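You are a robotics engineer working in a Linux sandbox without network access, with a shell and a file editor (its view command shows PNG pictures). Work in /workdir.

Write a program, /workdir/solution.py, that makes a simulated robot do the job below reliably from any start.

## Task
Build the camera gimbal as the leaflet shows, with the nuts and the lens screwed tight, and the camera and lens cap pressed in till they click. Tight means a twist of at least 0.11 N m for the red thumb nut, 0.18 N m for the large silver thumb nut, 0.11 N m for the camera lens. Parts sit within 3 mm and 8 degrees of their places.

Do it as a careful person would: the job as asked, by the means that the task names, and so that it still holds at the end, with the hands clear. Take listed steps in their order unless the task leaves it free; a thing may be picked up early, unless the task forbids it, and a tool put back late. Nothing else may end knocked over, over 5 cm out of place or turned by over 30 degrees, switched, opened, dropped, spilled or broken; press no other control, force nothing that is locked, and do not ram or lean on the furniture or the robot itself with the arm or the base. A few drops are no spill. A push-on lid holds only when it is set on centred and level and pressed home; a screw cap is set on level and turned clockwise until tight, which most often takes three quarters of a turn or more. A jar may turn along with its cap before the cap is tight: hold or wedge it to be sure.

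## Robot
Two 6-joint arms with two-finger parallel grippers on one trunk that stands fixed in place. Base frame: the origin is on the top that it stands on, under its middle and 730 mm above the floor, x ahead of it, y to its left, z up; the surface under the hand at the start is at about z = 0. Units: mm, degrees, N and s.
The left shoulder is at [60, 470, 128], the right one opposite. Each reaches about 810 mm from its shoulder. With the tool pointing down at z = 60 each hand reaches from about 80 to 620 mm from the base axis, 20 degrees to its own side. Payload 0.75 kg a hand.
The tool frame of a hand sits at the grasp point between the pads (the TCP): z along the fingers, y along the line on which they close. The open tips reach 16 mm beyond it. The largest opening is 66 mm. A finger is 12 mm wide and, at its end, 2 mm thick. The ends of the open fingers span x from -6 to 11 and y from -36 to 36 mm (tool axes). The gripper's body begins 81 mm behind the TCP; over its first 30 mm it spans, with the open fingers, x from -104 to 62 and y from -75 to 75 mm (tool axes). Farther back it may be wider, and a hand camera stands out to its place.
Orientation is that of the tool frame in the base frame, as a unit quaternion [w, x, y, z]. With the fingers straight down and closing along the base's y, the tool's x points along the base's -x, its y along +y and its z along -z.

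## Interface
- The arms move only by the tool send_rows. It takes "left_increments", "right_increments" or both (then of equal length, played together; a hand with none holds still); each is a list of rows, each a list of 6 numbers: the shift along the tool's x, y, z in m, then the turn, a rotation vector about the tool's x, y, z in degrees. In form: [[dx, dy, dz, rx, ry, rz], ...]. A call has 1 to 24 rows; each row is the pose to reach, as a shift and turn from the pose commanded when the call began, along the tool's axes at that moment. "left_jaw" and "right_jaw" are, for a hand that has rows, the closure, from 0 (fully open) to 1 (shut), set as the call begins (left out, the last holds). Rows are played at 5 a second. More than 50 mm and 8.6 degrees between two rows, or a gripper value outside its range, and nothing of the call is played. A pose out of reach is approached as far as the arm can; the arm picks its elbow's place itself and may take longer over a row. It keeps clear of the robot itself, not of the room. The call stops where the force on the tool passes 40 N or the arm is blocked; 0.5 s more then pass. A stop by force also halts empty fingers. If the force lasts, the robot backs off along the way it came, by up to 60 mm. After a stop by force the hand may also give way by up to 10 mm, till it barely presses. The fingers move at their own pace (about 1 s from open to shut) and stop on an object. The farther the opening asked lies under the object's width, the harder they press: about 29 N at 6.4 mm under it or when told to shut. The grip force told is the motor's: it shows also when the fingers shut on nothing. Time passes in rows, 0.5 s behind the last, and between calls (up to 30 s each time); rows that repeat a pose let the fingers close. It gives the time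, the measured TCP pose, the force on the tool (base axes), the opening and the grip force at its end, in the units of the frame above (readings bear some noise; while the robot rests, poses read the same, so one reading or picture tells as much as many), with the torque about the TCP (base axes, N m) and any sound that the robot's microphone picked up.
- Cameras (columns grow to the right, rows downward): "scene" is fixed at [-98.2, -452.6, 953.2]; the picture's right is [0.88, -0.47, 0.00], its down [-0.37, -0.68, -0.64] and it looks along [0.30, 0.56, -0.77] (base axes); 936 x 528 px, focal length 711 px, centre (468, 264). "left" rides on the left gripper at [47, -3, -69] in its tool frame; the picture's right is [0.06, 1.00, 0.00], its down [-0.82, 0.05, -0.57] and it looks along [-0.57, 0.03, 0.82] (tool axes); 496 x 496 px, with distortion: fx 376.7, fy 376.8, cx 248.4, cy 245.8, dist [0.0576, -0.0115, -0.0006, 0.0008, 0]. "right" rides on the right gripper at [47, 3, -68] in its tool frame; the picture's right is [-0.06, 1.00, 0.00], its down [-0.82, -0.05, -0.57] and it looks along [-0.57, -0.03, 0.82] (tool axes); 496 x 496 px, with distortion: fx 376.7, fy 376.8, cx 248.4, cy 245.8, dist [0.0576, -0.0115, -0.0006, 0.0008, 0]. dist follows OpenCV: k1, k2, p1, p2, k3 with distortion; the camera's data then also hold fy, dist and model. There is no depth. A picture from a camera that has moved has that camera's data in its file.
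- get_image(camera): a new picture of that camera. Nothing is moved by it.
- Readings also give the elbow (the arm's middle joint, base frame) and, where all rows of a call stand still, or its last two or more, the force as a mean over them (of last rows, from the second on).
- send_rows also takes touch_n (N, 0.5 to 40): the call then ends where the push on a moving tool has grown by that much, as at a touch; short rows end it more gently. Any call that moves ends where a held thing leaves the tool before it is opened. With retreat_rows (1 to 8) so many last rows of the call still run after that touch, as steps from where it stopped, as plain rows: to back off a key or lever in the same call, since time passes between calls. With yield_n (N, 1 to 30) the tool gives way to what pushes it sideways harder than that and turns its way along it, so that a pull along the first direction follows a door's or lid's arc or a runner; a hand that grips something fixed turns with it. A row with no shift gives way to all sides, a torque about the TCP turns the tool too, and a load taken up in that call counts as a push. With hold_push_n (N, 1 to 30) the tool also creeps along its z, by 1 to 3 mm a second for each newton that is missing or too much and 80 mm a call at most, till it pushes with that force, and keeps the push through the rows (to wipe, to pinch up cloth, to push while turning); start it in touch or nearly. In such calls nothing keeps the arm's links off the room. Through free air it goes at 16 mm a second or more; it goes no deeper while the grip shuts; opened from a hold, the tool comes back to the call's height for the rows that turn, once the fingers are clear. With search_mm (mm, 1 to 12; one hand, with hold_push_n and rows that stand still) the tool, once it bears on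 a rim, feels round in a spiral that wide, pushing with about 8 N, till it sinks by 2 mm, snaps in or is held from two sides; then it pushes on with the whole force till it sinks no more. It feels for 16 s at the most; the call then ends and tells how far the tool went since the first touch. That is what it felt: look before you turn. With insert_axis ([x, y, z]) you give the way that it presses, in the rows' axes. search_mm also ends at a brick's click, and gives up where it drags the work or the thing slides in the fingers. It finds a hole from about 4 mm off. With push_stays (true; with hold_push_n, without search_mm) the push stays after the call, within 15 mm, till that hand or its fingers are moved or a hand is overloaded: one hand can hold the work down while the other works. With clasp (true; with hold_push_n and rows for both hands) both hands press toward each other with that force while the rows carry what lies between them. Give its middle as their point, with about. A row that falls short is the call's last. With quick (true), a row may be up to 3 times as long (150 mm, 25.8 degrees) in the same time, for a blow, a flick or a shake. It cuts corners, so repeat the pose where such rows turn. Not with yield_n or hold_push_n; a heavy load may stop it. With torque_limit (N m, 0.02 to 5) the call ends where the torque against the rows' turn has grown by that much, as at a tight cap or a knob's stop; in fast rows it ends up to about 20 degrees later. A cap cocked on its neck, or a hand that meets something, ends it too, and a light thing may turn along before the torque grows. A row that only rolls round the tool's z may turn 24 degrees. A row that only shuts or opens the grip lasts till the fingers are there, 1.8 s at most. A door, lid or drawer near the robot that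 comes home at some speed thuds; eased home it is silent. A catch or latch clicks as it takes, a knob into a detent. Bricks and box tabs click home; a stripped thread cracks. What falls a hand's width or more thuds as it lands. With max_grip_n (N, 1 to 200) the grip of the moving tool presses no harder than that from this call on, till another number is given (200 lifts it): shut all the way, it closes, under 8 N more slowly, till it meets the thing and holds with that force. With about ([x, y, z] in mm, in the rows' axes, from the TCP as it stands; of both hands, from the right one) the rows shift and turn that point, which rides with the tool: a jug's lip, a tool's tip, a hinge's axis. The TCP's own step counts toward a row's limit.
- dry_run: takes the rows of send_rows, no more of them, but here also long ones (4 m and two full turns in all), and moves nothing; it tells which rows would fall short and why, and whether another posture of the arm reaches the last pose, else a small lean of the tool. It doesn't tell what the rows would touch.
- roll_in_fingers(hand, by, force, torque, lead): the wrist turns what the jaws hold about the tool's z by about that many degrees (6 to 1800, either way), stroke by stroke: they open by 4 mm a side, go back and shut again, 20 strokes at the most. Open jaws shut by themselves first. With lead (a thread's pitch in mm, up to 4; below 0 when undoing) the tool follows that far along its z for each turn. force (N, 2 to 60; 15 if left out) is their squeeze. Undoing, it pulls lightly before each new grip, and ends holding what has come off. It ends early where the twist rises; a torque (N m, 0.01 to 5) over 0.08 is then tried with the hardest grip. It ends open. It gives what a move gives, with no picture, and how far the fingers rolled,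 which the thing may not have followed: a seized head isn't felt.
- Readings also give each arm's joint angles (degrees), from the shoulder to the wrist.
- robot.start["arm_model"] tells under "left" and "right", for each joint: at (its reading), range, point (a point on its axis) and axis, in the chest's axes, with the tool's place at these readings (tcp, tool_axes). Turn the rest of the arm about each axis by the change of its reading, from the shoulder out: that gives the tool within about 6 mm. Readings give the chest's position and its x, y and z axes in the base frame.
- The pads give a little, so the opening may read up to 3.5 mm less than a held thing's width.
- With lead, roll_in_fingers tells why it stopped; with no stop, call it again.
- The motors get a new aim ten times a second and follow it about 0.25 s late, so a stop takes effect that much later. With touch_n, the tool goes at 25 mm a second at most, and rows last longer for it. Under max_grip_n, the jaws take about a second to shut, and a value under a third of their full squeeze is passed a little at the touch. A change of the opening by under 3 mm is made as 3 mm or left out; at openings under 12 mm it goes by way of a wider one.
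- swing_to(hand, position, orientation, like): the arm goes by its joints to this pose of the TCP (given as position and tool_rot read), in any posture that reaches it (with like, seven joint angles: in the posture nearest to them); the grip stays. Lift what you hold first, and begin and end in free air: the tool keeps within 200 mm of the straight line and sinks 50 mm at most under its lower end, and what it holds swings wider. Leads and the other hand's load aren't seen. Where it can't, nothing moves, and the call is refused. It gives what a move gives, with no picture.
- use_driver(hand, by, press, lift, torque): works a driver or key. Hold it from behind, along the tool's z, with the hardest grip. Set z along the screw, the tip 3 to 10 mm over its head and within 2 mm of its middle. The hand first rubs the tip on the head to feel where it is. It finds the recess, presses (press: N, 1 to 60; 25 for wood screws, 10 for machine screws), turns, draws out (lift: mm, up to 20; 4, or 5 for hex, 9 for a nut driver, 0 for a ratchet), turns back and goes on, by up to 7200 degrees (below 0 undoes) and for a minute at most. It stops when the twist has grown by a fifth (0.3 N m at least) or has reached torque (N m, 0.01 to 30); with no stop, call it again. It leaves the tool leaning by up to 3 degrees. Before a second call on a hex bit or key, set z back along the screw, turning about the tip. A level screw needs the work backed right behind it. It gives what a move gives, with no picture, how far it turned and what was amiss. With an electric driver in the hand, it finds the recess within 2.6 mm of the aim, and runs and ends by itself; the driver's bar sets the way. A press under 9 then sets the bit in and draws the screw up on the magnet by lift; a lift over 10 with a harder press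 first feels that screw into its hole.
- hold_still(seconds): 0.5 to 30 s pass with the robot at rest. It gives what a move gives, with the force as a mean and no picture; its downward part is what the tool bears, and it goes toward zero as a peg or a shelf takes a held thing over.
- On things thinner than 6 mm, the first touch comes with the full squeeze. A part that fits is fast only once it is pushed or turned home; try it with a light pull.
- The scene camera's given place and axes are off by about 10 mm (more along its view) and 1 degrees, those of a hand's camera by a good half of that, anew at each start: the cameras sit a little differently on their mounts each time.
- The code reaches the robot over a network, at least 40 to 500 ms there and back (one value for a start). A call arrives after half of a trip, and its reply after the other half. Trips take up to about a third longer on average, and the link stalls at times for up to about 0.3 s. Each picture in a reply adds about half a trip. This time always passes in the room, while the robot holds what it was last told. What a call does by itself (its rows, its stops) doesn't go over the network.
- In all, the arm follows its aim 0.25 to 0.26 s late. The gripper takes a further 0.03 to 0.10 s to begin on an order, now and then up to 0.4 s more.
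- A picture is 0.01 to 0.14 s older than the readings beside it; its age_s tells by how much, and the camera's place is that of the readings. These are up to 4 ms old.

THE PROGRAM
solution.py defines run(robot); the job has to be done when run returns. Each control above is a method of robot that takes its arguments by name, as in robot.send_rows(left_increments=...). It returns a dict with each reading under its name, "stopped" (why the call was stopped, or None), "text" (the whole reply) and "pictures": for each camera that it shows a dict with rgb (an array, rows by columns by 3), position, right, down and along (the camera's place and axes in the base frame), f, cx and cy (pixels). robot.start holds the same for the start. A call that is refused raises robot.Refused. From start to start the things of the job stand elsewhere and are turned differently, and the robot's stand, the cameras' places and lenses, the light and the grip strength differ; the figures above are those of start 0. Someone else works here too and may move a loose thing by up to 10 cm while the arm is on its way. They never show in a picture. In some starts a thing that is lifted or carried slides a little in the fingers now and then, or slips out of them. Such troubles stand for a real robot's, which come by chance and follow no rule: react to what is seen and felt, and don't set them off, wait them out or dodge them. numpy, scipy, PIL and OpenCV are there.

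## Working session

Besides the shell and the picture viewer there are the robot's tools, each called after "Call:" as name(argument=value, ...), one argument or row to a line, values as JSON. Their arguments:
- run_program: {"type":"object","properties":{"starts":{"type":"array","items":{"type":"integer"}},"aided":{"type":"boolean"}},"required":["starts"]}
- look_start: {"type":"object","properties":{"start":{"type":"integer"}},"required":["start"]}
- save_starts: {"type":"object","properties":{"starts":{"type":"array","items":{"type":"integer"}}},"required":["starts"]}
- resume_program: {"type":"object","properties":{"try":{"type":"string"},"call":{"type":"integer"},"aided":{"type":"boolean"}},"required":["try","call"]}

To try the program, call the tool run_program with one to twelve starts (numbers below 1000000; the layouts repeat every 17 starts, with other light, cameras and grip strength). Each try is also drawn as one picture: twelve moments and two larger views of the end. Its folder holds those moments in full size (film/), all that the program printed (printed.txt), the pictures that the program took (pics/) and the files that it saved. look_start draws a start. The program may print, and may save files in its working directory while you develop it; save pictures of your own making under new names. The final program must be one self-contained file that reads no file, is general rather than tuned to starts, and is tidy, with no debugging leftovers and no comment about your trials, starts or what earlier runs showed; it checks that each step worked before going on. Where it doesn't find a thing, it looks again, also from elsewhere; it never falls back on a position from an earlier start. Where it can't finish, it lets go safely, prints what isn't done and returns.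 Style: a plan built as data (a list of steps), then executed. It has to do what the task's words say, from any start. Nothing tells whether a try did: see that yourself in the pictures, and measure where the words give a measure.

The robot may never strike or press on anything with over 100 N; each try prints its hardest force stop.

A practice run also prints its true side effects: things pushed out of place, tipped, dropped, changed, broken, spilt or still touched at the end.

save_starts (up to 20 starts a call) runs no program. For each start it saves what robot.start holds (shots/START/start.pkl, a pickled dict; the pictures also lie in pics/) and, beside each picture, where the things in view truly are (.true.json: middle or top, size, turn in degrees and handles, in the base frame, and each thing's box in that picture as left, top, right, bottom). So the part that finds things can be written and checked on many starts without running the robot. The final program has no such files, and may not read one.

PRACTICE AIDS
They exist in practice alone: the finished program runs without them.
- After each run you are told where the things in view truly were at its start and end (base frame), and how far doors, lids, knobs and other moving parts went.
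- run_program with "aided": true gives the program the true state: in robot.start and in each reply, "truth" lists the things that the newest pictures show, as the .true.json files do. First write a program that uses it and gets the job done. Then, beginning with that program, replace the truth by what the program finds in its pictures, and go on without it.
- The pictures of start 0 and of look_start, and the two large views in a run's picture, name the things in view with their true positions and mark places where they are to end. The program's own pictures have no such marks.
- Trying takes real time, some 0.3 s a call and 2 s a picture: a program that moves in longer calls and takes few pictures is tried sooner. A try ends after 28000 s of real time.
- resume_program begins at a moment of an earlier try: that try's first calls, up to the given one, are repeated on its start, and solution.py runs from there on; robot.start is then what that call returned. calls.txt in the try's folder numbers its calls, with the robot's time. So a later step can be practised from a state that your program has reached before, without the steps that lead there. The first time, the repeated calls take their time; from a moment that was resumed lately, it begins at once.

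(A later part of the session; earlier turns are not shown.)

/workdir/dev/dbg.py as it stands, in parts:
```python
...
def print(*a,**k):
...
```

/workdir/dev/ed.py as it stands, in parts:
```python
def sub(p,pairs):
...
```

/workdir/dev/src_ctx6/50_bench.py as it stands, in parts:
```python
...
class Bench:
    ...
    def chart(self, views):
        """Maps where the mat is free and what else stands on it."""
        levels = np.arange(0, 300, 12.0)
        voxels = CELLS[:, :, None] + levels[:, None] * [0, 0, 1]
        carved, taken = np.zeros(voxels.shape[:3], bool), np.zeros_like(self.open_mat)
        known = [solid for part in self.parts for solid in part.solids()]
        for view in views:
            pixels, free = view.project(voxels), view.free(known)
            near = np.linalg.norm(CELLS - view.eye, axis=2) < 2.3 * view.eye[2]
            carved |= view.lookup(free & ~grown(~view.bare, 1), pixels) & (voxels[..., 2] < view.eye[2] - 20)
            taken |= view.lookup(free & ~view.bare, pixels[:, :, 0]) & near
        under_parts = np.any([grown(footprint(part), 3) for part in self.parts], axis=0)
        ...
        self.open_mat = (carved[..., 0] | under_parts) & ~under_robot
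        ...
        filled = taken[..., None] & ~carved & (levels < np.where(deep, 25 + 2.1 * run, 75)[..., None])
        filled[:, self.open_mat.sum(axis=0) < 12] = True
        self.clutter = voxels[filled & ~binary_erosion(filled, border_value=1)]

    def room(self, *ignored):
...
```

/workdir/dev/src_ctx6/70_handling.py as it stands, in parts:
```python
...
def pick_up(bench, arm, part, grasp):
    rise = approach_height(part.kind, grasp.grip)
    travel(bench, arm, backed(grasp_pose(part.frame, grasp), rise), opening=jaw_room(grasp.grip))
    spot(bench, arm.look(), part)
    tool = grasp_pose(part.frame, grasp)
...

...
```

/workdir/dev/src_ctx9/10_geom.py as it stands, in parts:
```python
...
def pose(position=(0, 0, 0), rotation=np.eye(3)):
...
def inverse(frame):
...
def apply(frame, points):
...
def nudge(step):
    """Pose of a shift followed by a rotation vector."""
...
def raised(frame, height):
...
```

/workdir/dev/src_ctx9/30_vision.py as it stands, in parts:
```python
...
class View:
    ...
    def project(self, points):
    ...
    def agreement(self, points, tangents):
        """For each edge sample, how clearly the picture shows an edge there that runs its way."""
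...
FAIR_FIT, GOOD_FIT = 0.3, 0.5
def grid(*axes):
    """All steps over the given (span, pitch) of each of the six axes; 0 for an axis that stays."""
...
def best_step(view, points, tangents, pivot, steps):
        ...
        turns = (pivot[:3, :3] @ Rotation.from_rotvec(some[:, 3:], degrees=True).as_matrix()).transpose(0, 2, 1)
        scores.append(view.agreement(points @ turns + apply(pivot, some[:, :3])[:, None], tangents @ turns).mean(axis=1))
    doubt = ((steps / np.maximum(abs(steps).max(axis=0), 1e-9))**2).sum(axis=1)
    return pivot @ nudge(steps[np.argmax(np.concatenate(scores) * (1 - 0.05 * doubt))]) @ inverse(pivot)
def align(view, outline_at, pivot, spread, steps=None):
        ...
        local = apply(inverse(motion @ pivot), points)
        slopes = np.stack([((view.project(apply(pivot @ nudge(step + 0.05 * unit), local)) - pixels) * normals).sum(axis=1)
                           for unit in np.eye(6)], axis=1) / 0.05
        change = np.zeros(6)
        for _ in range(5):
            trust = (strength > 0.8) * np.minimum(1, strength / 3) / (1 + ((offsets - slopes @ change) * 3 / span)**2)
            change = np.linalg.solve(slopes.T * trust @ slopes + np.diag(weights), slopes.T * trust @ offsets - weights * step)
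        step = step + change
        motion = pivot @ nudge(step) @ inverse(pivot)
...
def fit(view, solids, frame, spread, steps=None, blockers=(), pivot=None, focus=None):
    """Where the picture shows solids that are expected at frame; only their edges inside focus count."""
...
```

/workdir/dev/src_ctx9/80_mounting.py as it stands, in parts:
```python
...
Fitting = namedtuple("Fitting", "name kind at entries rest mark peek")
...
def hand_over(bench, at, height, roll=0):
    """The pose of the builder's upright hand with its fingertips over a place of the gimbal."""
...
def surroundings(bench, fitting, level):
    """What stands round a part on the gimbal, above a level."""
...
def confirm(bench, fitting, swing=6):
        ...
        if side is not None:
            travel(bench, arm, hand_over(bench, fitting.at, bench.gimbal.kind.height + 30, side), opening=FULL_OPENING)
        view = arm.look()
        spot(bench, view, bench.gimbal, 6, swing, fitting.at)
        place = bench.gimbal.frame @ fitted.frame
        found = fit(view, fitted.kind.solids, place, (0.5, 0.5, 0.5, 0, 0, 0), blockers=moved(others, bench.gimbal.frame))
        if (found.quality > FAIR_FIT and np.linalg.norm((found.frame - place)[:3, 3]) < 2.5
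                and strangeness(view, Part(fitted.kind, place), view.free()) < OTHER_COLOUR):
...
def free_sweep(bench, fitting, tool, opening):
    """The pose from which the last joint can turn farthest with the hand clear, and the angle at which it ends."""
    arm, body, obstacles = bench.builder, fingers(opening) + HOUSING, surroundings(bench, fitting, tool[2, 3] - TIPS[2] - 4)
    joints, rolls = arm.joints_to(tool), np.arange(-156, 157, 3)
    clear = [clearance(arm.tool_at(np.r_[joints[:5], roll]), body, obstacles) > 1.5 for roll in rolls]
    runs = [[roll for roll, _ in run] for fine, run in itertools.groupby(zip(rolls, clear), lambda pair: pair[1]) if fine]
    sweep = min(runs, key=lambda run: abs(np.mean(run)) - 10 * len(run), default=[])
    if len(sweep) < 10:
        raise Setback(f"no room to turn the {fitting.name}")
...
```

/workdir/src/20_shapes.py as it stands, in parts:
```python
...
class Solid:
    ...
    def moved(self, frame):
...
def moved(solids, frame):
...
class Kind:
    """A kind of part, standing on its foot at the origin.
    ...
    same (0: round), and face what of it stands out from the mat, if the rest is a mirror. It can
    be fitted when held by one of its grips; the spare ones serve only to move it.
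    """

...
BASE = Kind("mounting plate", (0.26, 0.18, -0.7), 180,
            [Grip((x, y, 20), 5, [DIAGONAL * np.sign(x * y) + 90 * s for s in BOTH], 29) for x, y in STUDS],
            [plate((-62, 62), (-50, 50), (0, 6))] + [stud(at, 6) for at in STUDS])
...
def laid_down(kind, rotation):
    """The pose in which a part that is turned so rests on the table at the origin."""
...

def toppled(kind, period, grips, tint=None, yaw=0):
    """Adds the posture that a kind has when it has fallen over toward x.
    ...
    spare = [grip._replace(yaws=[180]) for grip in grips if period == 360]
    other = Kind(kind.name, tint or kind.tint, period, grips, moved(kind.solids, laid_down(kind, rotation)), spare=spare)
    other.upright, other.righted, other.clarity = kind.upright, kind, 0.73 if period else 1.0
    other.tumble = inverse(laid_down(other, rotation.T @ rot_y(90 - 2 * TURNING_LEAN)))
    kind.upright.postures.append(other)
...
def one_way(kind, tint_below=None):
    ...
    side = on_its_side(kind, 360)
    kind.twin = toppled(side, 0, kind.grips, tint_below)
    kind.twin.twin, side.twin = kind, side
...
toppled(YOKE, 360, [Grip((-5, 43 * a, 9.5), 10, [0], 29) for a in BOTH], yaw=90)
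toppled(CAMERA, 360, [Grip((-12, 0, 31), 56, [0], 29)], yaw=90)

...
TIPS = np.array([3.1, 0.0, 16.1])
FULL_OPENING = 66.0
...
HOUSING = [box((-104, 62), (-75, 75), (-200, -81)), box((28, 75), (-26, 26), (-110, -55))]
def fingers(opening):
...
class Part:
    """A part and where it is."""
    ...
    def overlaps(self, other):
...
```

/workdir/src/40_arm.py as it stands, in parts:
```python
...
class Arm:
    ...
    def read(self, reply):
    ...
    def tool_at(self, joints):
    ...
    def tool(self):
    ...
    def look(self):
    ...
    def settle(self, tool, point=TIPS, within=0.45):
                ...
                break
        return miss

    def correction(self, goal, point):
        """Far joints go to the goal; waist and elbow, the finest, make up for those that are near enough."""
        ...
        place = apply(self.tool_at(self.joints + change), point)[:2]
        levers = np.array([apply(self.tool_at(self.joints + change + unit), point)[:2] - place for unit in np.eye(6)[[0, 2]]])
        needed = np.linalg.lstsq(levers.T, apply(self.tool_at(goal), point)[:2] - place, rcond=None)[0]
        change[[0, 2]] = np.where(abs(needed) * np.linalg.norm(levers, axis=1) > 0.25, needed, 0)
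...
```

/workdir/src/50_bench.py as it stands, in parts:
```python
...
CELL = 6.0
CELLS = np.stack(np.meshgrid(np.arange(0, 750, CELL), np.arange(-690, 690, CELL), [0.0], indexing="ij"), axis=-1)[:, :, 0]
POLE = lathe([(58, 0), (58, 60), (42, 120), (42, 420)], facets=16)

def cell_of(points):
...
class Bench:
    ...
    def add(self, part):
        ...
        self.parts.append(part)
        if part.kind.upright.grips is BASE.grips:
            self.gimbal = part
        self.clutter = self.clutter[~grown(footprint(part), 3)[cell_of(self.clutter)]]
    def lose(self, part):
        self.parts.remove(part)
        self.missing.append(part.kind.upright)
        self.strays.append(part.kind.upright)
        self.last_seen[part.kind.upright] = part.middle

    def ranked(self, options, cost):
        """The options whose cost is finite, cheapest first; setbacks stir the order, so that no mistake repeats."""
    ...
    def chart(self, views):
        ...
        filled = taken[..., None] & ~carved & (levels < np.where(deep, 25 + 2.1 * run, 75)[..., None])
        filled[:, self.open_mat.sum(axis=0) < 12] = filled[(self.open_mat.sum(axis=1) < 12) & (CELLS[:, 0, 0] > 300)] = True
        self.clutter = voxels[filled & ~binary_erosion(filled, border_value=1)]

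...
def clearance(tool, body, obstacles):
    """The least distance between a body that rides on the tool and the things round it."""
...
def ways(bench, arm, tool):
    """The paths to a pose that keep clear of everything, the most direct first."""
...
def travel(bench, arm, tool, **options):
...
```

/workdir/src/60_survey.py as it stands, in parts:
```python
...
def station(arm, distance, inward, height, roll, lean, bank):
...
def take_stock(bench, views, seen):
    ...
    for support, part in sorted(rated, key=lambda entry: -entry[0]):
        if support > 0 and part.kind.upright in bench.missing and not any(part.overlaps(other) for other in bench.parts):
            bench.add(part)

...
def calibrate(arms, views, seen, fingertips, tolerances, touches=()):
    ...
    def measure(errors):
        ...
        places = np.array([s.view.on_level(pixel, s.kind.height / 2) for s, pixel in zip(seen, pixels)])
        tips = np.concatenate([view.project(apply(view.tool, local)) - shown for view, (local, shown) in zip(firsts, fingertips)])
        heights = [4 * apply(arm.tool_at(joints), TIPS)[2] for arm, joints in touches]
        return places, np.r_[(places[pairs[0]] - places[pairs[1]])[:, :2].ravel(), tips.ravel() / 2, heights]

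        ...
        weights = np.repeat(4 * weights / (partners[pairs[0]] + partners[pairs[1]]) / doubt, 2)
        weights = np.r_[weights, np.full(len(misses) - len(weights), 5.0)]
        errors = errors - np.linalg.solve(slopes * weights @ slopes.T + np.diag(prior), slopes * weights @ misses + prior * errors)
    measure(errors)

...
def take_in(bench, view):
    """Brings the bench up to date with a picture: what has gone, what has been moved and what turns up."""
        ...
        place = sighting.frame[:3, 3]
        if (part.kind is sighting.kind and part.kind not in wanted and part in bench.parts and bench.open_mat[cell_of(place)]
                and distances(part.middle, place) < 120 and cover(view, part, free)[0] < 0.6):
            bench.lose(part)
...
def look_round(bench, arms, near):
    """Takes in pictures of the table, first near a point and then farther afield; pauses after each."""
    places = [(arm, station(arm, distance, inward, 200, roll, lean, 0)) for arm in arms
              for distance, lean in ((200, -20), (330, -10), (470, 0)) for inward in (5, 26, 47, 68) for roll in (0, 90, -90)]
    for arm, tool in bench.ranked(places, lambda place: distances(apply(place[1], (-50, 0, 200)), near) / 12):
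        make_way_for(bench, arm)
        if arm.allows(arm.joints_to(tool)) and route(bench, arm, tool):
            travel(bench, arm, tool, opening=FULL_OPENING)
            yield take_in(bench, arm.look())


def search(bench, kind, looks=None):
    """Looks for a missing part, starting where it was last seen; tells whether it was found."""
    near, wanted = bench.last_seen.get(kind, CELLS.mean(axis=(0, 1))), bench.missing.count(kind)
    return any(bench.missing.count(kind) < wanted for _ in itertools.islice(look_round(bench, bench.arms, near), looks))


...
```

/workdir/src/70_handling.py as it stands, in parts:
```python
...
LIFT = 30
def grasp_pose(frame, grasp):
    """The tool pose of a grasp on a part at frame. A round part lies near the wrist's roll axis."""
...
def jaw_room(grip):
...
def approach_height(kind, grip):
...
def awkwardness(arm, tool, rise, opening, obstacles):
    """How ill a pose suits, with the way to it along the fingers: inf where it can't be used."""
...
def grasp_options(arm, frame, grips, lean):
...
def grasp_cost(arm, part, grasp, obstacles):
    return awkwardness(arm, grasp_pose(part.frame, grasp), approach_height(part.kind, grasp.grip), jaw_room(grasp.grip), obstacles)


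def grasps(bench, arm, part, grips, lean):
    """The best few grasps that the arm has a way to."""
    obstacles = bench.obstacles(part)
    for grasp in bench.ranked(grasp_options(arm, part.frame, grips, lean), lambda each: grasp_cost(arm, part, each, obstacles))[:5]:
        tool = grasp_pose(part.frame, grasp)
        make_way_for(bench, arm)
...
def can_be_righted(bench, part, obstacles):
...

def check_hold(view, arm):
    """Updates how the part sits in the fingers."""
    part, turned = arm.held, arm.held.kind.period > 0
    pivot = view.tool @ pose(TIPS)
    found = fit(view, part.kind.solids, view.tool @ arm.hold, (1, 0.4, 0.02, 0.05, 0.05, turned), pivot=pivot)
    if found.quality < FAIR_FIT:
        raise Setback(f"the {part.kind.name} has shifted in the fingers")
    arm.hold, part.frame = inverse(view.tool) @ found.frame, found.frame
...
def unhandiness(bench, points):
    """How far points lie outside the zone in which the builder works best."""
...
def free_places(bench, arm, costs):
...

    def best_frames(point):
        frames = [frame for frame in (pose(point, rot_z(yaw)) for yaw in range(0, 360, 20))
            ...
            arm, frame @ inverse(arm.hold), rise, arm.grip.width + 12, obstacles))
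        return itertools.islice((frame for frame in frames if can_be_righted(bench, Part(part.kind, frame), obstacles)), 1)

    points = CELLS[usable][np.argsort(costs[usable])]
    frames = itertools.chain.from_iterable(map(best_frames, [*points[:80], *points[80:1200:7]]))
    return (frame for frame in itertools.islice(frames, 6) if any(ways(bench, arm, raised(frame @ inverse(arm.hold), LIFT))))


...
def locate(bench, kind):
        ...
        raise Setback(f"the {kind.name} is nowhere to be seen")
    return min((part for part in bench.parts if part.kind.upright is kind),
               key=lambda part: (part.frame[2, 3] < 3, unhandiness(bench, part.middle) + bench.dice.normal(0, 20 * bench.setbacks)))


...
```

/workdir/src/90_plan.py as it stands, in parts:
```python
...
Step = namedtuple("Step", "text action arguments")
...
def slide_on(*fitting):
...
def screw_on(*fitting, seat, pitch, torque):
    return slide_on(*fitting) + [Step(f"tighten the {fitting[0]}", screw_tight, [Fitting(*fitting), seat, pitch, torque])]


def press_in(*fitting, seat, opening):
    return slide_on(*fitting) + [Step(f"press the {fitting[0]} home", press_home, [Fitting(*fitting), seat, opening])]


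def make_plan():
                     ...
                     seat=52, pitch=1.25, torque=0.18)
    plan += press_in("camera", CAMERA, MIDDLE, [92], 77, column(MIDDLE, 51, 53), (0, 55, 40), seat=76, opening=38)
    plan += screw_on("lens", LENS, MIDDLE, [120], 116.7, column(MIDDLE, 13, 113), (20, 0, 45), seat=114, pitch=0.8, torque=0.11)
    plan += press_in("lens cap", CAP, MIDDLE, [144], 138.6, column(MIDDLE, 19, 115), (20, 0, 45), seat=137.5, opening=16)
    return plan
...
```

View /workdir/view/a.png

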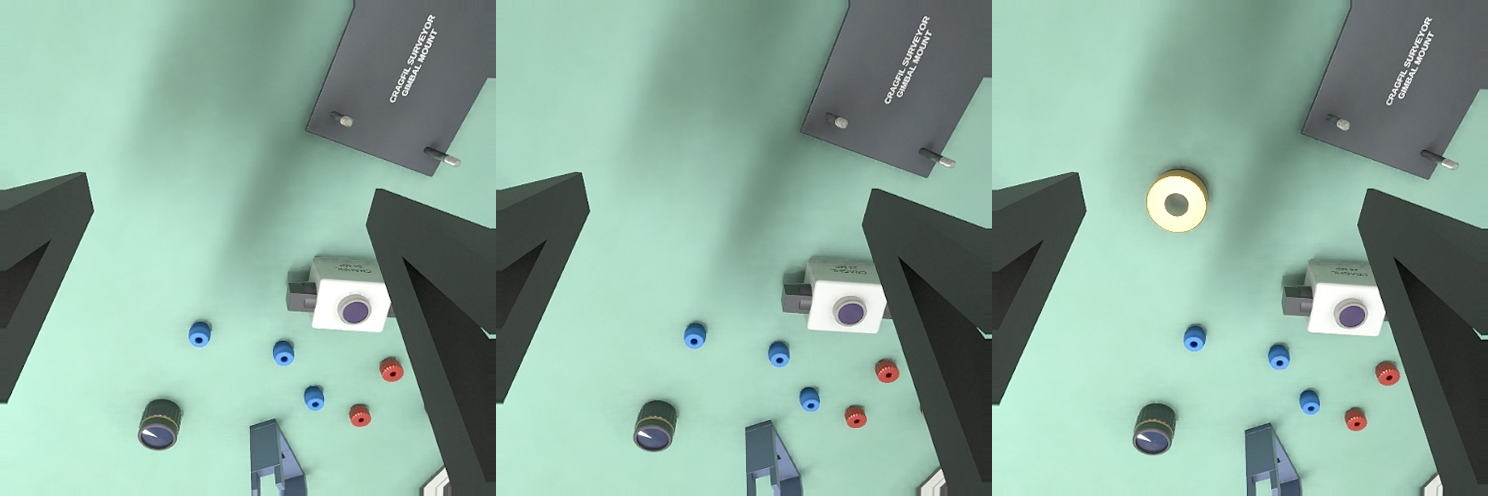

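```bash
cd /workdir && for s in 52 53 54; do echo == $s; grep -n "found\|PRINT\|DROPPED" runs/051_start$s/log.txt | cut -c1-200 | head -30; done; grep -h "found camera" runs/04*/log.txt | cut -c1-160 | head -20
```

```text
== 52
20:[193 371s]  DROPPED lens cap on blue damper [259.21 193.5    8.01] []
23:[581 1031s] PRINT the lens cap is nowhere to be seen
25:[902 1566s] PRINT the lens cap is nowhere to be seen
27:[1218 2076s] PRINT the lens cap is nowhere to be seen
29:[1539 2611s] PRINT the lens cap is nowhere to be seen
30:[1543 2617s] PRINT NOT fetched lens cap
40:[1589 2708s]  DROPPED camera on blue damper [259.21 193.5    8.01] []
41:[1606 2747s]   found camera [275. 236.  22.] yaw 160 true []
46:[1614 2766s] PRINT fetched camera
50:[1633 2792s]   found lens cap [234. 198.   5.] yaw -0 true []
51:[1633 2792s]   found camera [311. 222.  22.] yaw 140 true []
53:[1637 2812s]   found blue damper/1 [250. 132.   9.] yaw 26 true [([253.0, 132.0, 9.0], 115.0, 90, [-4.0, 21.0])]
64:[1680 2891s]  DROPPED lens on blue damper [334.49 382.28   8.01] []
65:[1695 2915s]   found lens/1 [356. 420.  18.] yaw 84 true []
109:[1758 3036s] PRINT fetched lens
118:[1778 3065s]   found lens [467. 474.  15.] yaw -0 true []
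== 53
19:[195 342s]  DROPPED camera on red thumb nut [297.91 420.81   6.01] []
20:[205 354s]   found camera/1 [287. 395.  27.] yaw 159 true []
31:[234 409s] PRINT fetched camera
35:[254 438s]   found camera [444. 451.  22.] yaw -0 true []
46:[298 524s]  DROPPED yoke on red thumb nut [297.91 420.81   6.01] [([245.0, 442.0, 14.0], 73.0, 90, [0.0, 28.0])]
47:[317 562s]   found yoke/2 [241. 442.  14.] yaw 163 true [([245.0, 442.0, 14.0], 73.0, 90, [0.0, 28.0])]
64:[379 668s] PRINT fetched yoke
68:[399 695s]   found yoke [239. 139.  33.] yaw 20 true [([243.0, 140.0, 33.0], -161.0, 0, [0.0, 66.0])]
86:[463 800s]  DROPPED pan motor on red thumb nut [297.91 420.81   6.01] [([295.0, 435.0, 19.0], -76.0, 29, [-2.0, 40.0])]
87:[482 831s]   found pan motor/1 [290. 438.  13.] yaw 3 true [([295.0, 435.0, 19.0], -76.0, 29, [-2.0, 40.0])]
109:[513 880s] PRINT fetched pan motor
118:[533 907s]   found pan motor [371. 366.  10.] yaw 0 true [([375.0, 367.0, 10.0], -15.0, 0, [0.0, 20.0])]
== 54
19:[191 320s]  DROPPED camera on red thumb nut [368.05 216.17   6.01] []
21:[202 332s]   found camera [337. 182.  22.] yaw 141 true []
26:[210 351s] PRINT fetched camera
30:[230 376s]   found camera [323. 162.  22.] yaw -0 true []
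35:[245 409s]  DROPPED camera on red thumb nut [368.05 216.17   6.01] []
36:[255 422s]   found camera/1 [373. 181.  25.] yaw 103 true []
47:[288 476s] PRINT fetched camera
51:[312 513s]   found camera [335. 426.  22.] yaw 160 true []
62:[360 592s]  DROPPED silver thumb nut on red thumb nut [368.05 216.17   6.01] [([372.0, 225.0, 19.0], -64.0, 0, [12.0, 25.0])]
63:[430 676s]   found silver thumb nut [381. 233.   7.] yaw 0 true [([372.0, 225.0, 19.0], -64.0, 0, [12.0, 25.0])]
67:[434 680s] PRINT the silver thumb nut is not where it was
69:[579 866s]   found silver thumb nut [381. 233.   7.] yaw 0 true [([372.0, 225.0, 19.0], -64.0, 0, [12.0, 25.0])]
73:[583 874s] PRINT the silver thumb nut is not where it was
74:[655 963s]   found silver thumb nut [381. 233.   7.] yaw -0 true [([372.0, 225.0, 19.0], -64.0, 0, [12.0, 25.0])]
78:[659 968s] PRINT the silver thumb nut is not where it was
79:[707 1021s]   found silver thumb nut [381. 233.   7.] yaw -0 true [([372.0, 225.0, 19.0], -64.0, 0, [12.0, 25.0])]
83:[712 1030s] PRINT the silver thumb nut is not where it was
85:[782 1111s] PRINT NOT fetched silver thumb nut
[192 319s]   found camera [113.  -3.  22.] yaw 130 true []
[745 1137s]   found camera [287. 492.  22.] yaw -0 true []
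[919 1405s]   found camera [313. 386.  22.] yaw 161 true []
[209 336s]   found camera [113.  -3.  22.] yaw 129 true []
[781 1283s]   found camera [348. -32.  22.] yaw 91 true []
[1478 2416s]   found camera [312.  -5.  22.] yaw 100 true []
[1593 2603s]   found camera [347.  -2.  22.] yaw 68 true []
[1536 2596s]   found camera [443. 101.  22.] yaw 39 true []
[1559 2629s]   found camera [441. 102.  22.] yaw 40 true []
```

```bash
cd /workdir && cat dev/t44.py; python3 dev/t44.py | cut -c1-200 | tail -40; awk 'length>120{print FILENAME": "FNR": "length}' src/*.py
```

```text
import re,glob,numpy as np,collections
D=collections.defaultdict(list)
for f in sorted(glob.glob('runs/04[4-8]*/log.txt')+glob.glob('runs/05*/log.txt')):
    L=open(f).read().split('\n'); first=False
    for i,l in enumerate(L):
        if ' picked ' in l: first=True
        m=re.search(r'HOLD (.*) q ([\d.]+) \[(.*?)\] w [\d.]+ est \[(.*?)\] true (.*)',l)
        if m and first:
            first=False
            q2=re.search(r'q (-?[\d.]+)',L[i+1]); t=re.match(r'\[\(\[(.*?)\]',m[5])
            d=[float(x) for x in m[3].split()]; est=[float(x) for x in m[4].split()]
            tz=est[2]-float(t[1].split(',')[2]) if t else np.nan
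            D[m[1]].append((f[5:16],float(m[2]),float(q2[1]),d[2],d[4],tz))
for k,v in D.items():
    a=np.array([x[1:] for x in v]); gap=a[:,0]-a[:,1]
    print(k,len(v),'q %.2f'%a[:,1].mean(),'gap pct',np.percentile(gap,[50,90]).round(2),'dz pct',np.percentile(a[:,2],[5,50,90]).round(1),'tz',np.nanpercentile(a[:,4],[5,50,90]).round(1) if not np.isnan(a[:,4]).all() else '')
    for x in v:
        if x[1]-x[2]>0.05 or abs(x[3])>2.6 or abs(x[5])>2.2: print('    ',x[0],'q %.2f/%.2f dz %.1f ry %.1f true dz %.1f'%x[1:])
     048_start50 q 0.62/0.55 dz 3.3 ry 0.1 true dz 1.3
silver thumb nut 17 q 0.55 gap pct [0.05 0.08] dz pct [0.9 1.7 2. ] tz [-0.6  0.1  0.4]
     046_start22 q 0.60/0.51 dz 1.9 ry -0.7 true dz nan
     046_start23 q 0.62/0.56 dz 1.4 ry -1.7 true dz 0.6
     046_start27 q 0.57/0.49 dz 1.9 ry -1.0 true dz nan
     048_start34 q 0.63/0.55 dz 2.5 ry -1.4 true dz nan
     048_start45 q 0.55/0.50 dz 1.5 ry -1.2 true dz nan
     048_start46 q 0.69/0.59 dz 1.9 ry -1.3 true dz nan
     051_start60 q 0.71/0.65 dz 1.7 ry -0.3 true dz nan
camera 19 q 0.58 gap pct [0.08 0.21] dz pct [0.4 0.9 1.5] tz [-0.5 -0.2  0.4]
     044_start18 q 0.71/0.62 dz 0.7 ry -0.4 true dz nan
     044_start19 q 0.66/0.58 dz 0.9 ry -0.1 true dz nan
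     044_start20 q 0.67/0.59 dz 0.9 ry -0.1 true dz nan
     046_start22 q 0.65/0.51 dz 1.0 ry -0.4 true dz nan
     046_start25 q 0.72/0.61 dz 0.9 ry -0.3 true dz -0.2
     046_start27 q 0.66/0.52 dz 1.1 ry -0.1 true dz nan
     048_start34 q 0.68/0.59 dz 1.1 ry -0.5 true dz nan
     048_start41 q 0.72/0.64 dz 1.0 ry -0.0 true dz nan
     048_start45 q 0.68/0.20 dz 3.3 ry -0.2 true dz nan
     048_start46 q 0.68/0.56 dz 1.0 ry -0.1 true dz nan
     048_start47 q 0.70/0.63 dz 0.9 ry -0.2 true dz -0.5
     048_start50 q 0.68/0.20 dz 6.9 ry 0.8 true dz nan
lens 17 q 0.40 gap pct [0.05 0.08] dz pct [-0.1  0.6  1.8] tz 
     044_start19 q 0.42/0.34 dz 0.6 ry -5.8 true dz nan
     044_start20 q 0.43/0.34 dz 0.6 ry -5.9 true dz nan
     046_start22 q 0.47/0.39 dz 0.1 ry -4.9 true dz nan
     046_start23 q 0.51/0.40 dz 2.6 ry -12.8 true dz nan
     046_start27 q 0.42/0.36 dz 1.7 ry -0.8 true dz nan
     048_start46 q 0.46/0.38 dz 0.4 ry -5.0 true dz nan
     048_start48 q 0.48/0.41 dz -0.3 ry -5.2 true dz nan
     048_start50 q 0.39/0.31 dz 0.0 ry -5.9 true dz nan
lens cap 17 q 0.80 gap pct [0.   0.09] dz pct [-1.3 -0.7  2.7] tz 
     044_start19 q 0.90/0.84 dz 2.1 ry -15.2 true dz nan
     044_start20 q 0.91/0.83 dz 2.2 ry -15.9 true dz nan
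     046_start22 q 0.88/0.80 dz 1.4 ry -12.5 true dz nan
     046_start25 q 0.83/0.77 dz 2.5 ry -14.6 true dz nan
     046_start27 q 0.86/0.82 dz 2.7 ry -14.6 true dz nan
     048_start49 q 0.88/0.78 dz 2.6 ry -16.4 true dz nan
     048_start50 q 0.90/0.58 dz 6.4 ry -17.0 true dz nan
     051_start60 q 0.90/0.83 dz 2.7 ry -15.4 true dz nan
src/20_shapes.py: 178: 121
src/30_vision.py: 172: 121
src/30_vision.py: 195: 123
src/30_vision.py: 200: 127
src/40_arm.py: 167: 126
src/50_bench.py: 6: 122
src/50_bench.py: 78: 124
src/60_survey.py: 197: 121
src/60_survey.py: 222: 130
src/60_survey.py: 237: 131
src/60_survey.py: 285: 125
src/60_survey.py: 296: 126
src/70_handling.py: 47: 131
src/70_handling.py: 53: 132
src/70_handling.py: 186: 123
src/70_handling.py: 190: 125
src/70_handling.py: 238: 132
src/80_mounting.py: 88: 122
src/80_mounting.py: 139: 124
src/80_mounting.py: 142: 122
src/90_plan.py: 15: 122
src/90_plan.py: 38: 128
src/90_plan.py: 39: 121
```

```bash
cd /workdir && cat > dev/t46.py <<'E'
import re,glob,numpy as np,collections,sys
D=collections.defaultdict(list)
for f in sorted(glob.glob('runs/04[4-8]*/log.txt')+glob.glob('runs/0[5-9]*/log.txt')):
    L=open(f).read().split('\n')
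    for i,l in enumerate(L):
        m=re.search(r'HOLD (.*) q ([\d.]+) \[(.*?)\] w [\d.]+ est \[(.*?)\] true (.*)',l)
        if m:
            q2=re.search(r'q (-?[\d.]+)',L[i+1]); d=[float(x) for x in m[3].split()]
            D[m[1]].append((f[5:16],float(m[2]),float(q2[1]),d[2],d[4]))
for k,v in D.items():
    v.sort(key=lambda x:x[2]/max(x[1],.01))
    print(k,len(v),' '.join('%.2f/%.2f=%.2f(%.0f)'%(x[2],x[1],x[2]/max(x[1],.01),x[3]) for x in v[:9]),'| lowest',sorted(x[2] for x in v)[:6])
E
python3 dev/t46.py
```

```text
blue damper 99 0.04/0.72=0.06(4) 0.09/0.76=0.12(-5) 0.12/0.25=0.48(5) 0.34/0.62=0.55(6) 0.37/0.63=0.59(6) 0.37/0.60=0.62(6) 0.74/0.83=0.89(-4) 0.66/0.72=0.92(-0) 0.67/0.73=0.92(1) | lowest [0.04, 0.09, 0.12, 0.34, 0.37, 0.37]
floating plate 23 0.30/0.69=0.43(-4) 0.36/0.71=0.51(2) 0.37/0.68=0.54(-3) 0.57/0.69=0.83(1) 0.65/0.74=0.88(1) 0.61/0.67=0.91(0) 0.61/0.66=0.92(1) 0.62/0.67=0.93(1) 0.70/0.75=0.93(1) | lowest [0.3, 0.36, 0.37, 0.56, 0.57, 0.61]
white damper 86 0.09/0.60=0.15(-4) 0.43/0.50=0.86(5) 0.60/0.65=0.92(0) 0.66/0.70=0.94(2) 0.66/0.70=0.94(1) 0.66/0.70=0.94(1) 0.57/0.60=0.95(1) 0.58/0.61=0.95(1) 0.61/0.64=0.95(1) | lowest [0.09, 0.43, 0.49, 0.49, 0.5, 0.51]
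red thumb nut 108 0.39/0.59=0.66(5) 0.60/0.83=0.72(3) 0.58/0.79=0.73(6) 0.43/0.57=0.75(4) 0.45/0.59=0.76(5) 0.46/0.59=0.78(4) 0.45/0.56=0.80(4) 0.48/0.59=0.81(5) 0.66/0.74=0.89(3) | lowest [0.39, 0.43, 0.43, 0.44, 0.44, 0.45]
pan motor 19 0.56/0.81=0.69(3) 0.59/0.83=0.71(3) 0.74/0.88=0.84(3) 0.70/0.83=0.84(3) 0.70/0.80=0.87(1) 0.71/0.80=0.89(1) 0.76/0.85=0.89(2) 0.82/0.91=0.90(2) 0.74/0.82=0.90(1) | lowest [0.56, 0.59, 0.69, 0.7, 0.7, 0.71]
yoke 17 0.55/0.62=0.89(3) 0.72/0.76=0.95(1) 0.73/0.77=0.95(0) 0.56/0.59=0.95(1) 0.64/0.67=0.96(1) 0.66/0.69=0.96(1) 0.74/0.77=0.96(1) 0.59/0.61=0.97(1) 0.62/0.64=0.97(1) | lowest [0.55, 0.56, 0.59, 0.59, 0.61, 0.62]
silver thumb nut 17 0.51/0.60=0.85(2) 0.59/0.69=0.86(2) 0.49/0.57=0.86(2) 0.55/0.63=0.87(2) 0.56/0.62=0.90(1) 0.50/0.55=0.91(2) 0.53/0.58=0.91(2) 0.54/0.59=0.92(2) 0.65/0.71=0.92(2) | lowest [0.49, 0.5, 0.51, 0.51, 0.52, 0.53]
camera 19 0.20/0.68=0.29(3) 0.20/0.68=0.29(7) 0.51/0.65=0.78(1) 0.52/0.66=0.79(1) 0.56/0.68=0.82(1) 0.61/0.72=0.85(1) 0.59/0.68=0.87(1) 0.62/0.71=0.87(1) 0.58/0.66=0.88(1) | lowest [0.2, 0.2, 0.51, 0.52, 0.56, 0.58]
lens 17 0.40/0.51=0.78(3) 0.34/0.43=0.79(1) 0.31/0.39=0.79(0) 0.34/0.42=0.81(1) 0.38/0.46=0.83(0) 0.39/0.47=0.83(0) 0.41/0.48=0.85(-0) 0.36/0.42=0.86(2) 0.37/0.42=0.88(-0) | lowest [0.31, 0.34, 0.34, 0.36, 0.37, 0.38]
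lens cap 17 0.58/0.90=0.64(6) 0.78/0.88=0.89(3) 0.80/0.88=0.91(1) 0.83/0.91=0.91(2) 0.83/0.90=0.92(3) 0.77/0.83=0.93(2) 0.84/0.90=0.93(2) 0.82/0.86=0.95(3) 0.87/0.87=1.00(-1) | lowest [0.58, 0.77, 0.78, 0.79, 0.8, 0.81]
```

```bash
cd /workdir && cp -r src dev/src_ctx10 && cat dev/ed.py && cat > /tmp/p1.py <<'E'
import sys; sys.path.insert(0,'dev')
from ed import sub
sub('src/20_shapes.py',[
('''    other = Kind(kind.name, tint or kind.tint, period, grips, moved(kind.solids, laid_down(kind, rotation)), spare=spare)
    other.upright, other.righted, other.clarity = kind.upright, kind, 0.73 if period else 1.0
''','''    solids = moved(kind.solids, laid_down(kind, rotation))
    other = Kind(kind.name, tint or kind.tint, period, grips, solids, spare=spare)
    other.upright, other.righted, other.clarity = kind.upright, kind, clarity
'''),
('def toppled(kind, period, grips, tint=None, yaw=0):','def toppled(kind, period, grips, tint=None, yaw=0, clarity=0.73):'),
('kind.twin = toppled(side, 0, kind.grips, tint_below)','kind.twin = toppled(side, 0, kind.grips, tint_below, clarity=1.0)'),
('[0], 29)], yaw=90)','[0], 29)], yaw=90, clarity=1.15)'),
('''    be fitted when held by one of its grips; the spare ones serve only to move it.
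''','''    be fitted when held by one of its grips; the spare ones serve only to move it. Each posture
    that it may fall into is a kind of its own, whose fit to a picture is weighed against its clarity.
'''),
])
sub('src/30_vision.py',[
('''        scores.append(view.agreement(points @ turns + apply(pivot, some[:, :3])[:, None], tangents @ turns).mean(axis=1))
''','''        places = points @ turns + apply(pivot, some[:, :3])[:, None]
        scores.append(view.agreement(places, tangents @ turns).mean(axis=1))
'''),
('''        slopes = np.stack([((view.project(apply(pivot @ nudge(step + 0.05 * unit), local)) - pixels) * normals).sum(axis=1)
                           for unit in np.eye(6)], axis=1) / 0.05
''','''        nudged = np.array([view.project(apply(pivot @ nudge(step + 0.05 * unit), local)) for unit in np.eye(6)])
        slopes = ((nudged - pixels) * normals).sum(axis=2).T / 0.05
'''),
('''            change = np.linalg.solve(slopes.T * trust @ slopes + np.diag(weights), slopes.T * trust @ offsets - weights * step)
''','''            trusted = slopes.T * trust
            change = np.linalg.solve(trusted @ slopes + np.diag(weights), trusted @ offsets - weights * step)
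'''),
])
sub('src/40_arm.py',[
('''                break
        return miss
''','''                return
'''),
('''        levers = np.array([apply(self.tool_at(self.joints + change + unit), point)[:2] - place for unit in np.eye(6)[[0, 2]]])
''','''        levers = [apply(self.tool_at(self.joints + change + unit), point)[:2] for unit in np.eye(6)[[0, 2]]] - place
'''),
])
sub('src/50_bench.py',[
('''CELLS = np.stack(np.meshgrid(np.arange(0, 750, CELL), np.arange(-690, 690, CELL), [0.0], indexing="ij"), axis=-1)[:, :, 0]
''','''CELLS = np.array([[(x, y, 0) for y in np.arange(-690, 690, CELL)] for x in np.arange(0, 750, CELL)])
'''),
('''        if part.kind.upright.grips is BASE.grips:
''','''        if part.kind.upright.grips is BASE.grips:  # the mounting plate, with whatever is built on it
'''),
('''        self.parts.remove(part)
        self.missing.append(part.kind.upright)
        self.strays.append(part.kind.upright)
        self.last_seen[part.kind.upright] = part.middle
''','''        if part in self.parts:
            self.parts.remove(part)
            self.missing.append(part.kind.upright)
            self.strays.append(part.kind.upright)
            self.last_seen[part.kind.upright] = part.middle
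'''),
('''        filled[:, self.open_mat.sum(axis=0) < 12] = filled[(self.open_mat.sum(axis=1) < 12) & (CELLS[:, 0, 0] > 300)] = True
''','''        filled[:, self.open_mat.sum(axis=0) < 12] = True
        filled[(self.open_mat.sum(axis=1) < 12) & (CELLS[:, 0, 0] > 300)] = True
'''),
])
sub('src/60_survey.py',[
('''        if support > 0 and part.kind.upright in bench.missing and not any(part.overlaps(other) for other in bench.parts):
''','''        if support > 0 and part.kind.upright in bench.missing and not any(map(part.overlaps, bench.parts)):
'''),
('''        tips = np.concatenate([view.project(apply(view.tool, local)) - shown for view, (local, shown) in zip(firsts, fingertips)])
''','''        tips = np.concatenate([view.project(apply(view.tool, local)) - shown
                               for view, (local, shown) in zip(firsts, fingertips)])
'''),
('''        weights = np.r_[weights, np.full(len(misses) - len(weights), 5.0)]
        errors = errors - np.linalg.solve(slopes * weights @ slopes.T + np.diag(prior), slopes * weights @ misses + prior * errors)
''','''        weighted = slopes * np.r_[weights, np.full(len(misses) - len(weights), 5.0)]
        errors = errors - np.linalg.solve(weighted @ slopes.T + np.diag(prior), weighted @ misses + prior * errors)
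'''),
('''        if (part.kind is sighting.kind and part.kind not in wanted and part in bench.parts and bench.open_mat[cell_of(place)]
''','''        if (part.kind is sighting.kind and part.kind not in wanted and bench.open_mat[cell_of(place)]
'''),
('''    places = [(arm, station(arm, distance, inward, 200, roll, lean, 0)) for arm in arms
              for distance, lean in ((200, -20), (330, -10), (470, 0)) for inward in (5, 26, 47, 68) for roll in (0, 90, -90)]
''','''    places = [(arm, station(arm, distance, inward, 200, roll, lean, 0)) for arm in arms
              for distance, lean in ((200, -20), (330, -10), (470, 0))
              for inward in (5, 26, 47, 68) for roll in (0, 90, -90)]
'''),
('''            yield take_in(bench, arm.look())
''','''            take_in(bench, arm.look())
            yield
'''),
('''    return any(bench.missing.count(kind) < wanted for _ in itertools.islice(look_round(bench, bench.arms, near), looks))
''','''    pauses = itertools.islice(look_round(bench, bench.arms, near), looks)
    return any(bench.missing.count(kind) < wanted for _ in pauses)
'''),
])
sub('src/70_handling.py',[
('''    return awkwardness(arm, grasp_pose(part.frame, grasp), approach_height(part.kind, grasp.grip), jaw_room(grasp.grip), obstacles)
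''','''    rise = approach_height(part.kind, grasp.grip)
    return awkwardness(arm, grasp_pose(part.frame, grasp), rise, jaw_room(grasp.grip), obstacles)
'''),
('''    obstacles = bench.obstacles(part)
    for grasp in bench.ranked(grasp_options(arm, part.frame, grips, lean), lambda each: grasp_cost(arm, part, each, obstacles))[:5]:
''','''    options, obstacles = grasp_options(arm, part.frame, grips, lean), bench.obstacles(part)
    for grasp in bench.ranked(options, lambda each: grasp_cost(arm, part, each, obstacles))[:5]:
'''),
('''def check_hold(view, arm):
    """Updates how the part sits in the fingers."""
    part, turned = arm.held, arm.held.kind.period > 0
    pivot = view.tool @ pose(TIPS)
    found = fit(view, part.kind.solids, view.tool @ arm.hold, (1, 0.4, 0.02, 0.05, 0.05, turned), pivot=pivot)
    if found.quality < FAIR_FIT:
''','''def check_hold(bench, view):
    """Updates how the held part sits in the fingers, unless it looks far more like one that has slid."""
    arm, part = view.arm, view.arm.held
    expected, pivot, turned = view.tool @ arm.hold, view.tool @ pose(TIPS), part.kind.period > 0
    found = fit(view, part.kind.solids, expected, (1, 0.4, 0.02, 0.05, 0.05, turned), pivot=pivot)
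    slid = fit(view, part.kind.solids, expected, (4, 0.5, 4, 2, 10, 3 * turned),
               grid((6, 1), 0, (6, 2), 0, (18, 6), 0), pivot=pivot)
    share = (0.83 if part.kind.radius < 12 else 0.66) - 0.03 * bench.setbacks
    if found.quality < max(0.22, share * slid.quality):
'''),
('''        return itertools.islice((frame for frame in frames if can_be_righted(bench, Part(part.kind, frame), obstacles)), 1)

    points = CELLS[usable][np.argsort(costs[usable])]
    frames = itertools.chain.from_iterable(map(best_frames, [*points[:80], *points[80:1200:7]]))
    return (frame for frame in itertools.islice(frames, 6) if any(ways(bench, arm, raised(frame @ inverse(arm.hold), LIFT))))
''','''        return next((frame for frame in frames if can_be_righted(bench, Part(part.kind, frame), obstacles)), None)

    points = CELLS[usable][np.argsort(costs[usable])]
    frames = (frame for frame in map(best_frame, [*points[:80], *points[80:1200:7]]) if frame is not None)
    return (frame for frame in itertools.islice(frames, 6)
            if any(ways(bench, arm, raised(frame @ inverse(arm.hold), LIFT))))
'''),
('def best_frames(point):','def best_frame(point):'),
('''    return min((part for part in bench.parts if part.kind.upright is kind),
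               key=lambda part: (part.frame[2, 3] < 3, unhandiness(bench, part.middle) + bench.dice.normal(0, 20 * bench.setbacks)))
''','''    parts = [part for part in bench.parts if part.kind.upright is kind]
    return bench.ranked(parts, lambda part: unhandiness(bench, part.middle) / 13 - 1000 * (part.frame[2, 3] > 3))[0]
'''),
])
sub('src/80_mounting.py',[
('check_hold(view, arm)','check_hold(bench, view)'),
('''            travel(bench, arm, hand_over(bench, fitting.at, bench.gimbal.kind.height + 30, side), opening=FULL_OPENING)
''','''            above = hand_over(bench, fitting.at, bench.gimbal.kind.height + 30, side)
            travel(bench, arm, above, opening=FULL_OPENING)
'''),
('''        found = fit(view, fitted.kind.solids, place, (0.5, 0.5, 0.5, 0, 0, 0), blockers=moved(others, bench.gimbal.frame))
''','''        blockers = moved(others, bench.gimbal.frame)
        found = fit(view, fitted.kind.solids, place, (0.5, 0.5, 0.5, 0, 0, 0), blockers=blockers)
'''),
('''    arm, body, obstacles = bench.builder, fingers(opening) + HOUSING, surroundings(bench, fitting, tool[2, 3] - TIPS[2] - 4)
''','''    arm, body = bench.builder, fingers(opening) + HOUSING
    obstacles = surroundings(bench, fitting, tool[2, 3] - TIPS[2] - 4)
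'''),
('''    runs = [[roll for roll, _ in run] for fine, run in itertools.groupby(zip(rolls, clear), lambda pair: pair[1]) if fine]
    sweep = min(runs, key=lambda run: abs(np.mean(run)) - 10 * len(run), default=[])
''','''    spans = [list(span) for fine, span in itertools.groupby(rolls, clear.get) if fine]
    sweep = min(spans, key=lambda span: abs(np.mean(span)) - 10 * len(span), default=[])
'''),
('''    clear = [clearance(arm.tool_at(np.r_[joints[:5], roll]), body, obstacles) > 1.5 for roll in rolls]
''','''    clear = {roll: clearance(arm.tool_at(np.r_[joints[:5], roll]), body, obstacles) > 1.5 for roll in rolls}
'''),
])
sub('src/90_plan.py',[
('''    return slide_on(*fitting) + [Step(f"tighten the {fitting[0]}", screw_tight, [Fitting(*fitting), seat, pitch, torque])]
''','''    tighten = Step(f"tighten the {fitting[0]}", screw_tight, [Fitting(*fitting), seat, pitch, torque])
    return slide_on(*fitting) + [tighten]
'''),
('''    return slide_on(*fitting) + [Step(f"press the {fitting[0]} home", press_home, [Fitting(*fitting), seat, opening])]
''','''    press = Step(f"press the {fitting[0]} home", press_home, [Fitting(*fitting), seat, opening])
    return slide_on(*fitting) + [press]
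'''),
('''(0, 55, 40), seat=76, opening=38)''','''(0, 55, 40),
                     seat=76, opening=38)'''),
('''(20, 0, 45), seat=114, pitch=0.8, torque=0.11)''','''(20, 0, 45),
                     seat=114, pitch=0.8, torque=0.11)'''),
('''(20, 0, 45), seat=137.5, opening=16)''','''(20, 0, 45),
                     seat=137.5, opening=16)'''),
])
E
python3 /tmp/p1.py && awk 'length>120{print FILENAME": "FNR": "length}' src/*.py; python3 dev/t45.py; python3 -m pyflakes --version; grep -n "check_hold" dev/*.py | head
```

```text
def sub(p,pairs):
    s=open(p).read()
    for a,b in pairs:
        if isinstance(a,tuple):
            i=s.index(a[0]); j=s.index(a[1],i) if a[1] else len(s); s=s[:i]+b+s[j:]
        else:
            assert a in s,(p,a); s=s.replace(a,b)
    open(p,'w').write(s)
185 search [('pan motor', [479.0, 11.0, 10.0], -144.0, 0)]
   camera 1.0 [('0.54', array([313.,  86.,  22.]), 20)]
   camera/1 1.25 [('0.44', array([314.,  85.,  20.]), 20)]
   camera/2 1.15 [('0.37', array([314.,  86.,  22.]), -73)]
190 search [('pan motor', [479.0, 11.0, 10.0], -144.0, 0)]
   camera 1.0 [('0.55', array([313.,  86.,  22.]), 20)]
   camera/1 1.25 [('0.44', array([314.,  85.,  20.]), 20)]
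   camera/2 1.15 [('0.38', array([314.,  86.,  22.]), -73)]
303 search [('pan motor', [166.0, 104.0, 10.0], 158.0, 0)]
   camera 1.0 [('0.54', array([313.,  86.,  22.]), 20)]
   camera/1 1.25 [('0.44', array([314.,  85.,  20.]), 20)]
   camera/2 1.15 [('0.37', array([315.,  86.,  22.]), -73)]
   pan motor 1.0 [('0.66', array([168., 103.,  10.]), 0)]
   pan motor/1 1.25 [('0.53', array([168., 101.,   6.]), 0)]
   pan motor/2 0.73 [('0.28', array([168., 104.,  21.]), 83)]
   pan motor/3 1.0 [('0.69', array([168., 103.,  10.]), 0)]
dev/dbg.py:35:    c=np.zeros(3) if pivot is None or who=='check_hold' else apply(inverse(frame),pivot[:3,3])
dev/dbg.py:120:_check_hold=check_hold
dev/dbg.py:121:def check_hold(view,arm):
dev/dbg.py:125:    _check_hold(view,arm)
dev/e13.py:12:        seat=pose((0,0,22)); goal=goal_of(bench,L,seat,yaw); travel(bench,L,goal(60)); check_hold(L.look(),L); save_state(bench,arms,'floatheld')
dev/e13.py:13:        hover_at(bench,L,goal,47); v=L.look(); check_hold(v,L); fit(v,BASE.solids[1:],base.frame,[.001]*6)
dev/fake.py:41:check_hold=confirm=spot
dev/stats.py:8:        if 'fit check_hold' in l: tr[step]=tr.get(step,0)+1
dev/x0.py:28:    v=arm.look(); check_hold(v,arm); track(bench,v,arm)
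dev/x0.py:32:        v=arm.look(); check_hold(v,arm); track(bench,v,arm); arm.settle(goal(entry+hover),arm.hold[:3,3])
python3.13: No module named pyflakes
```

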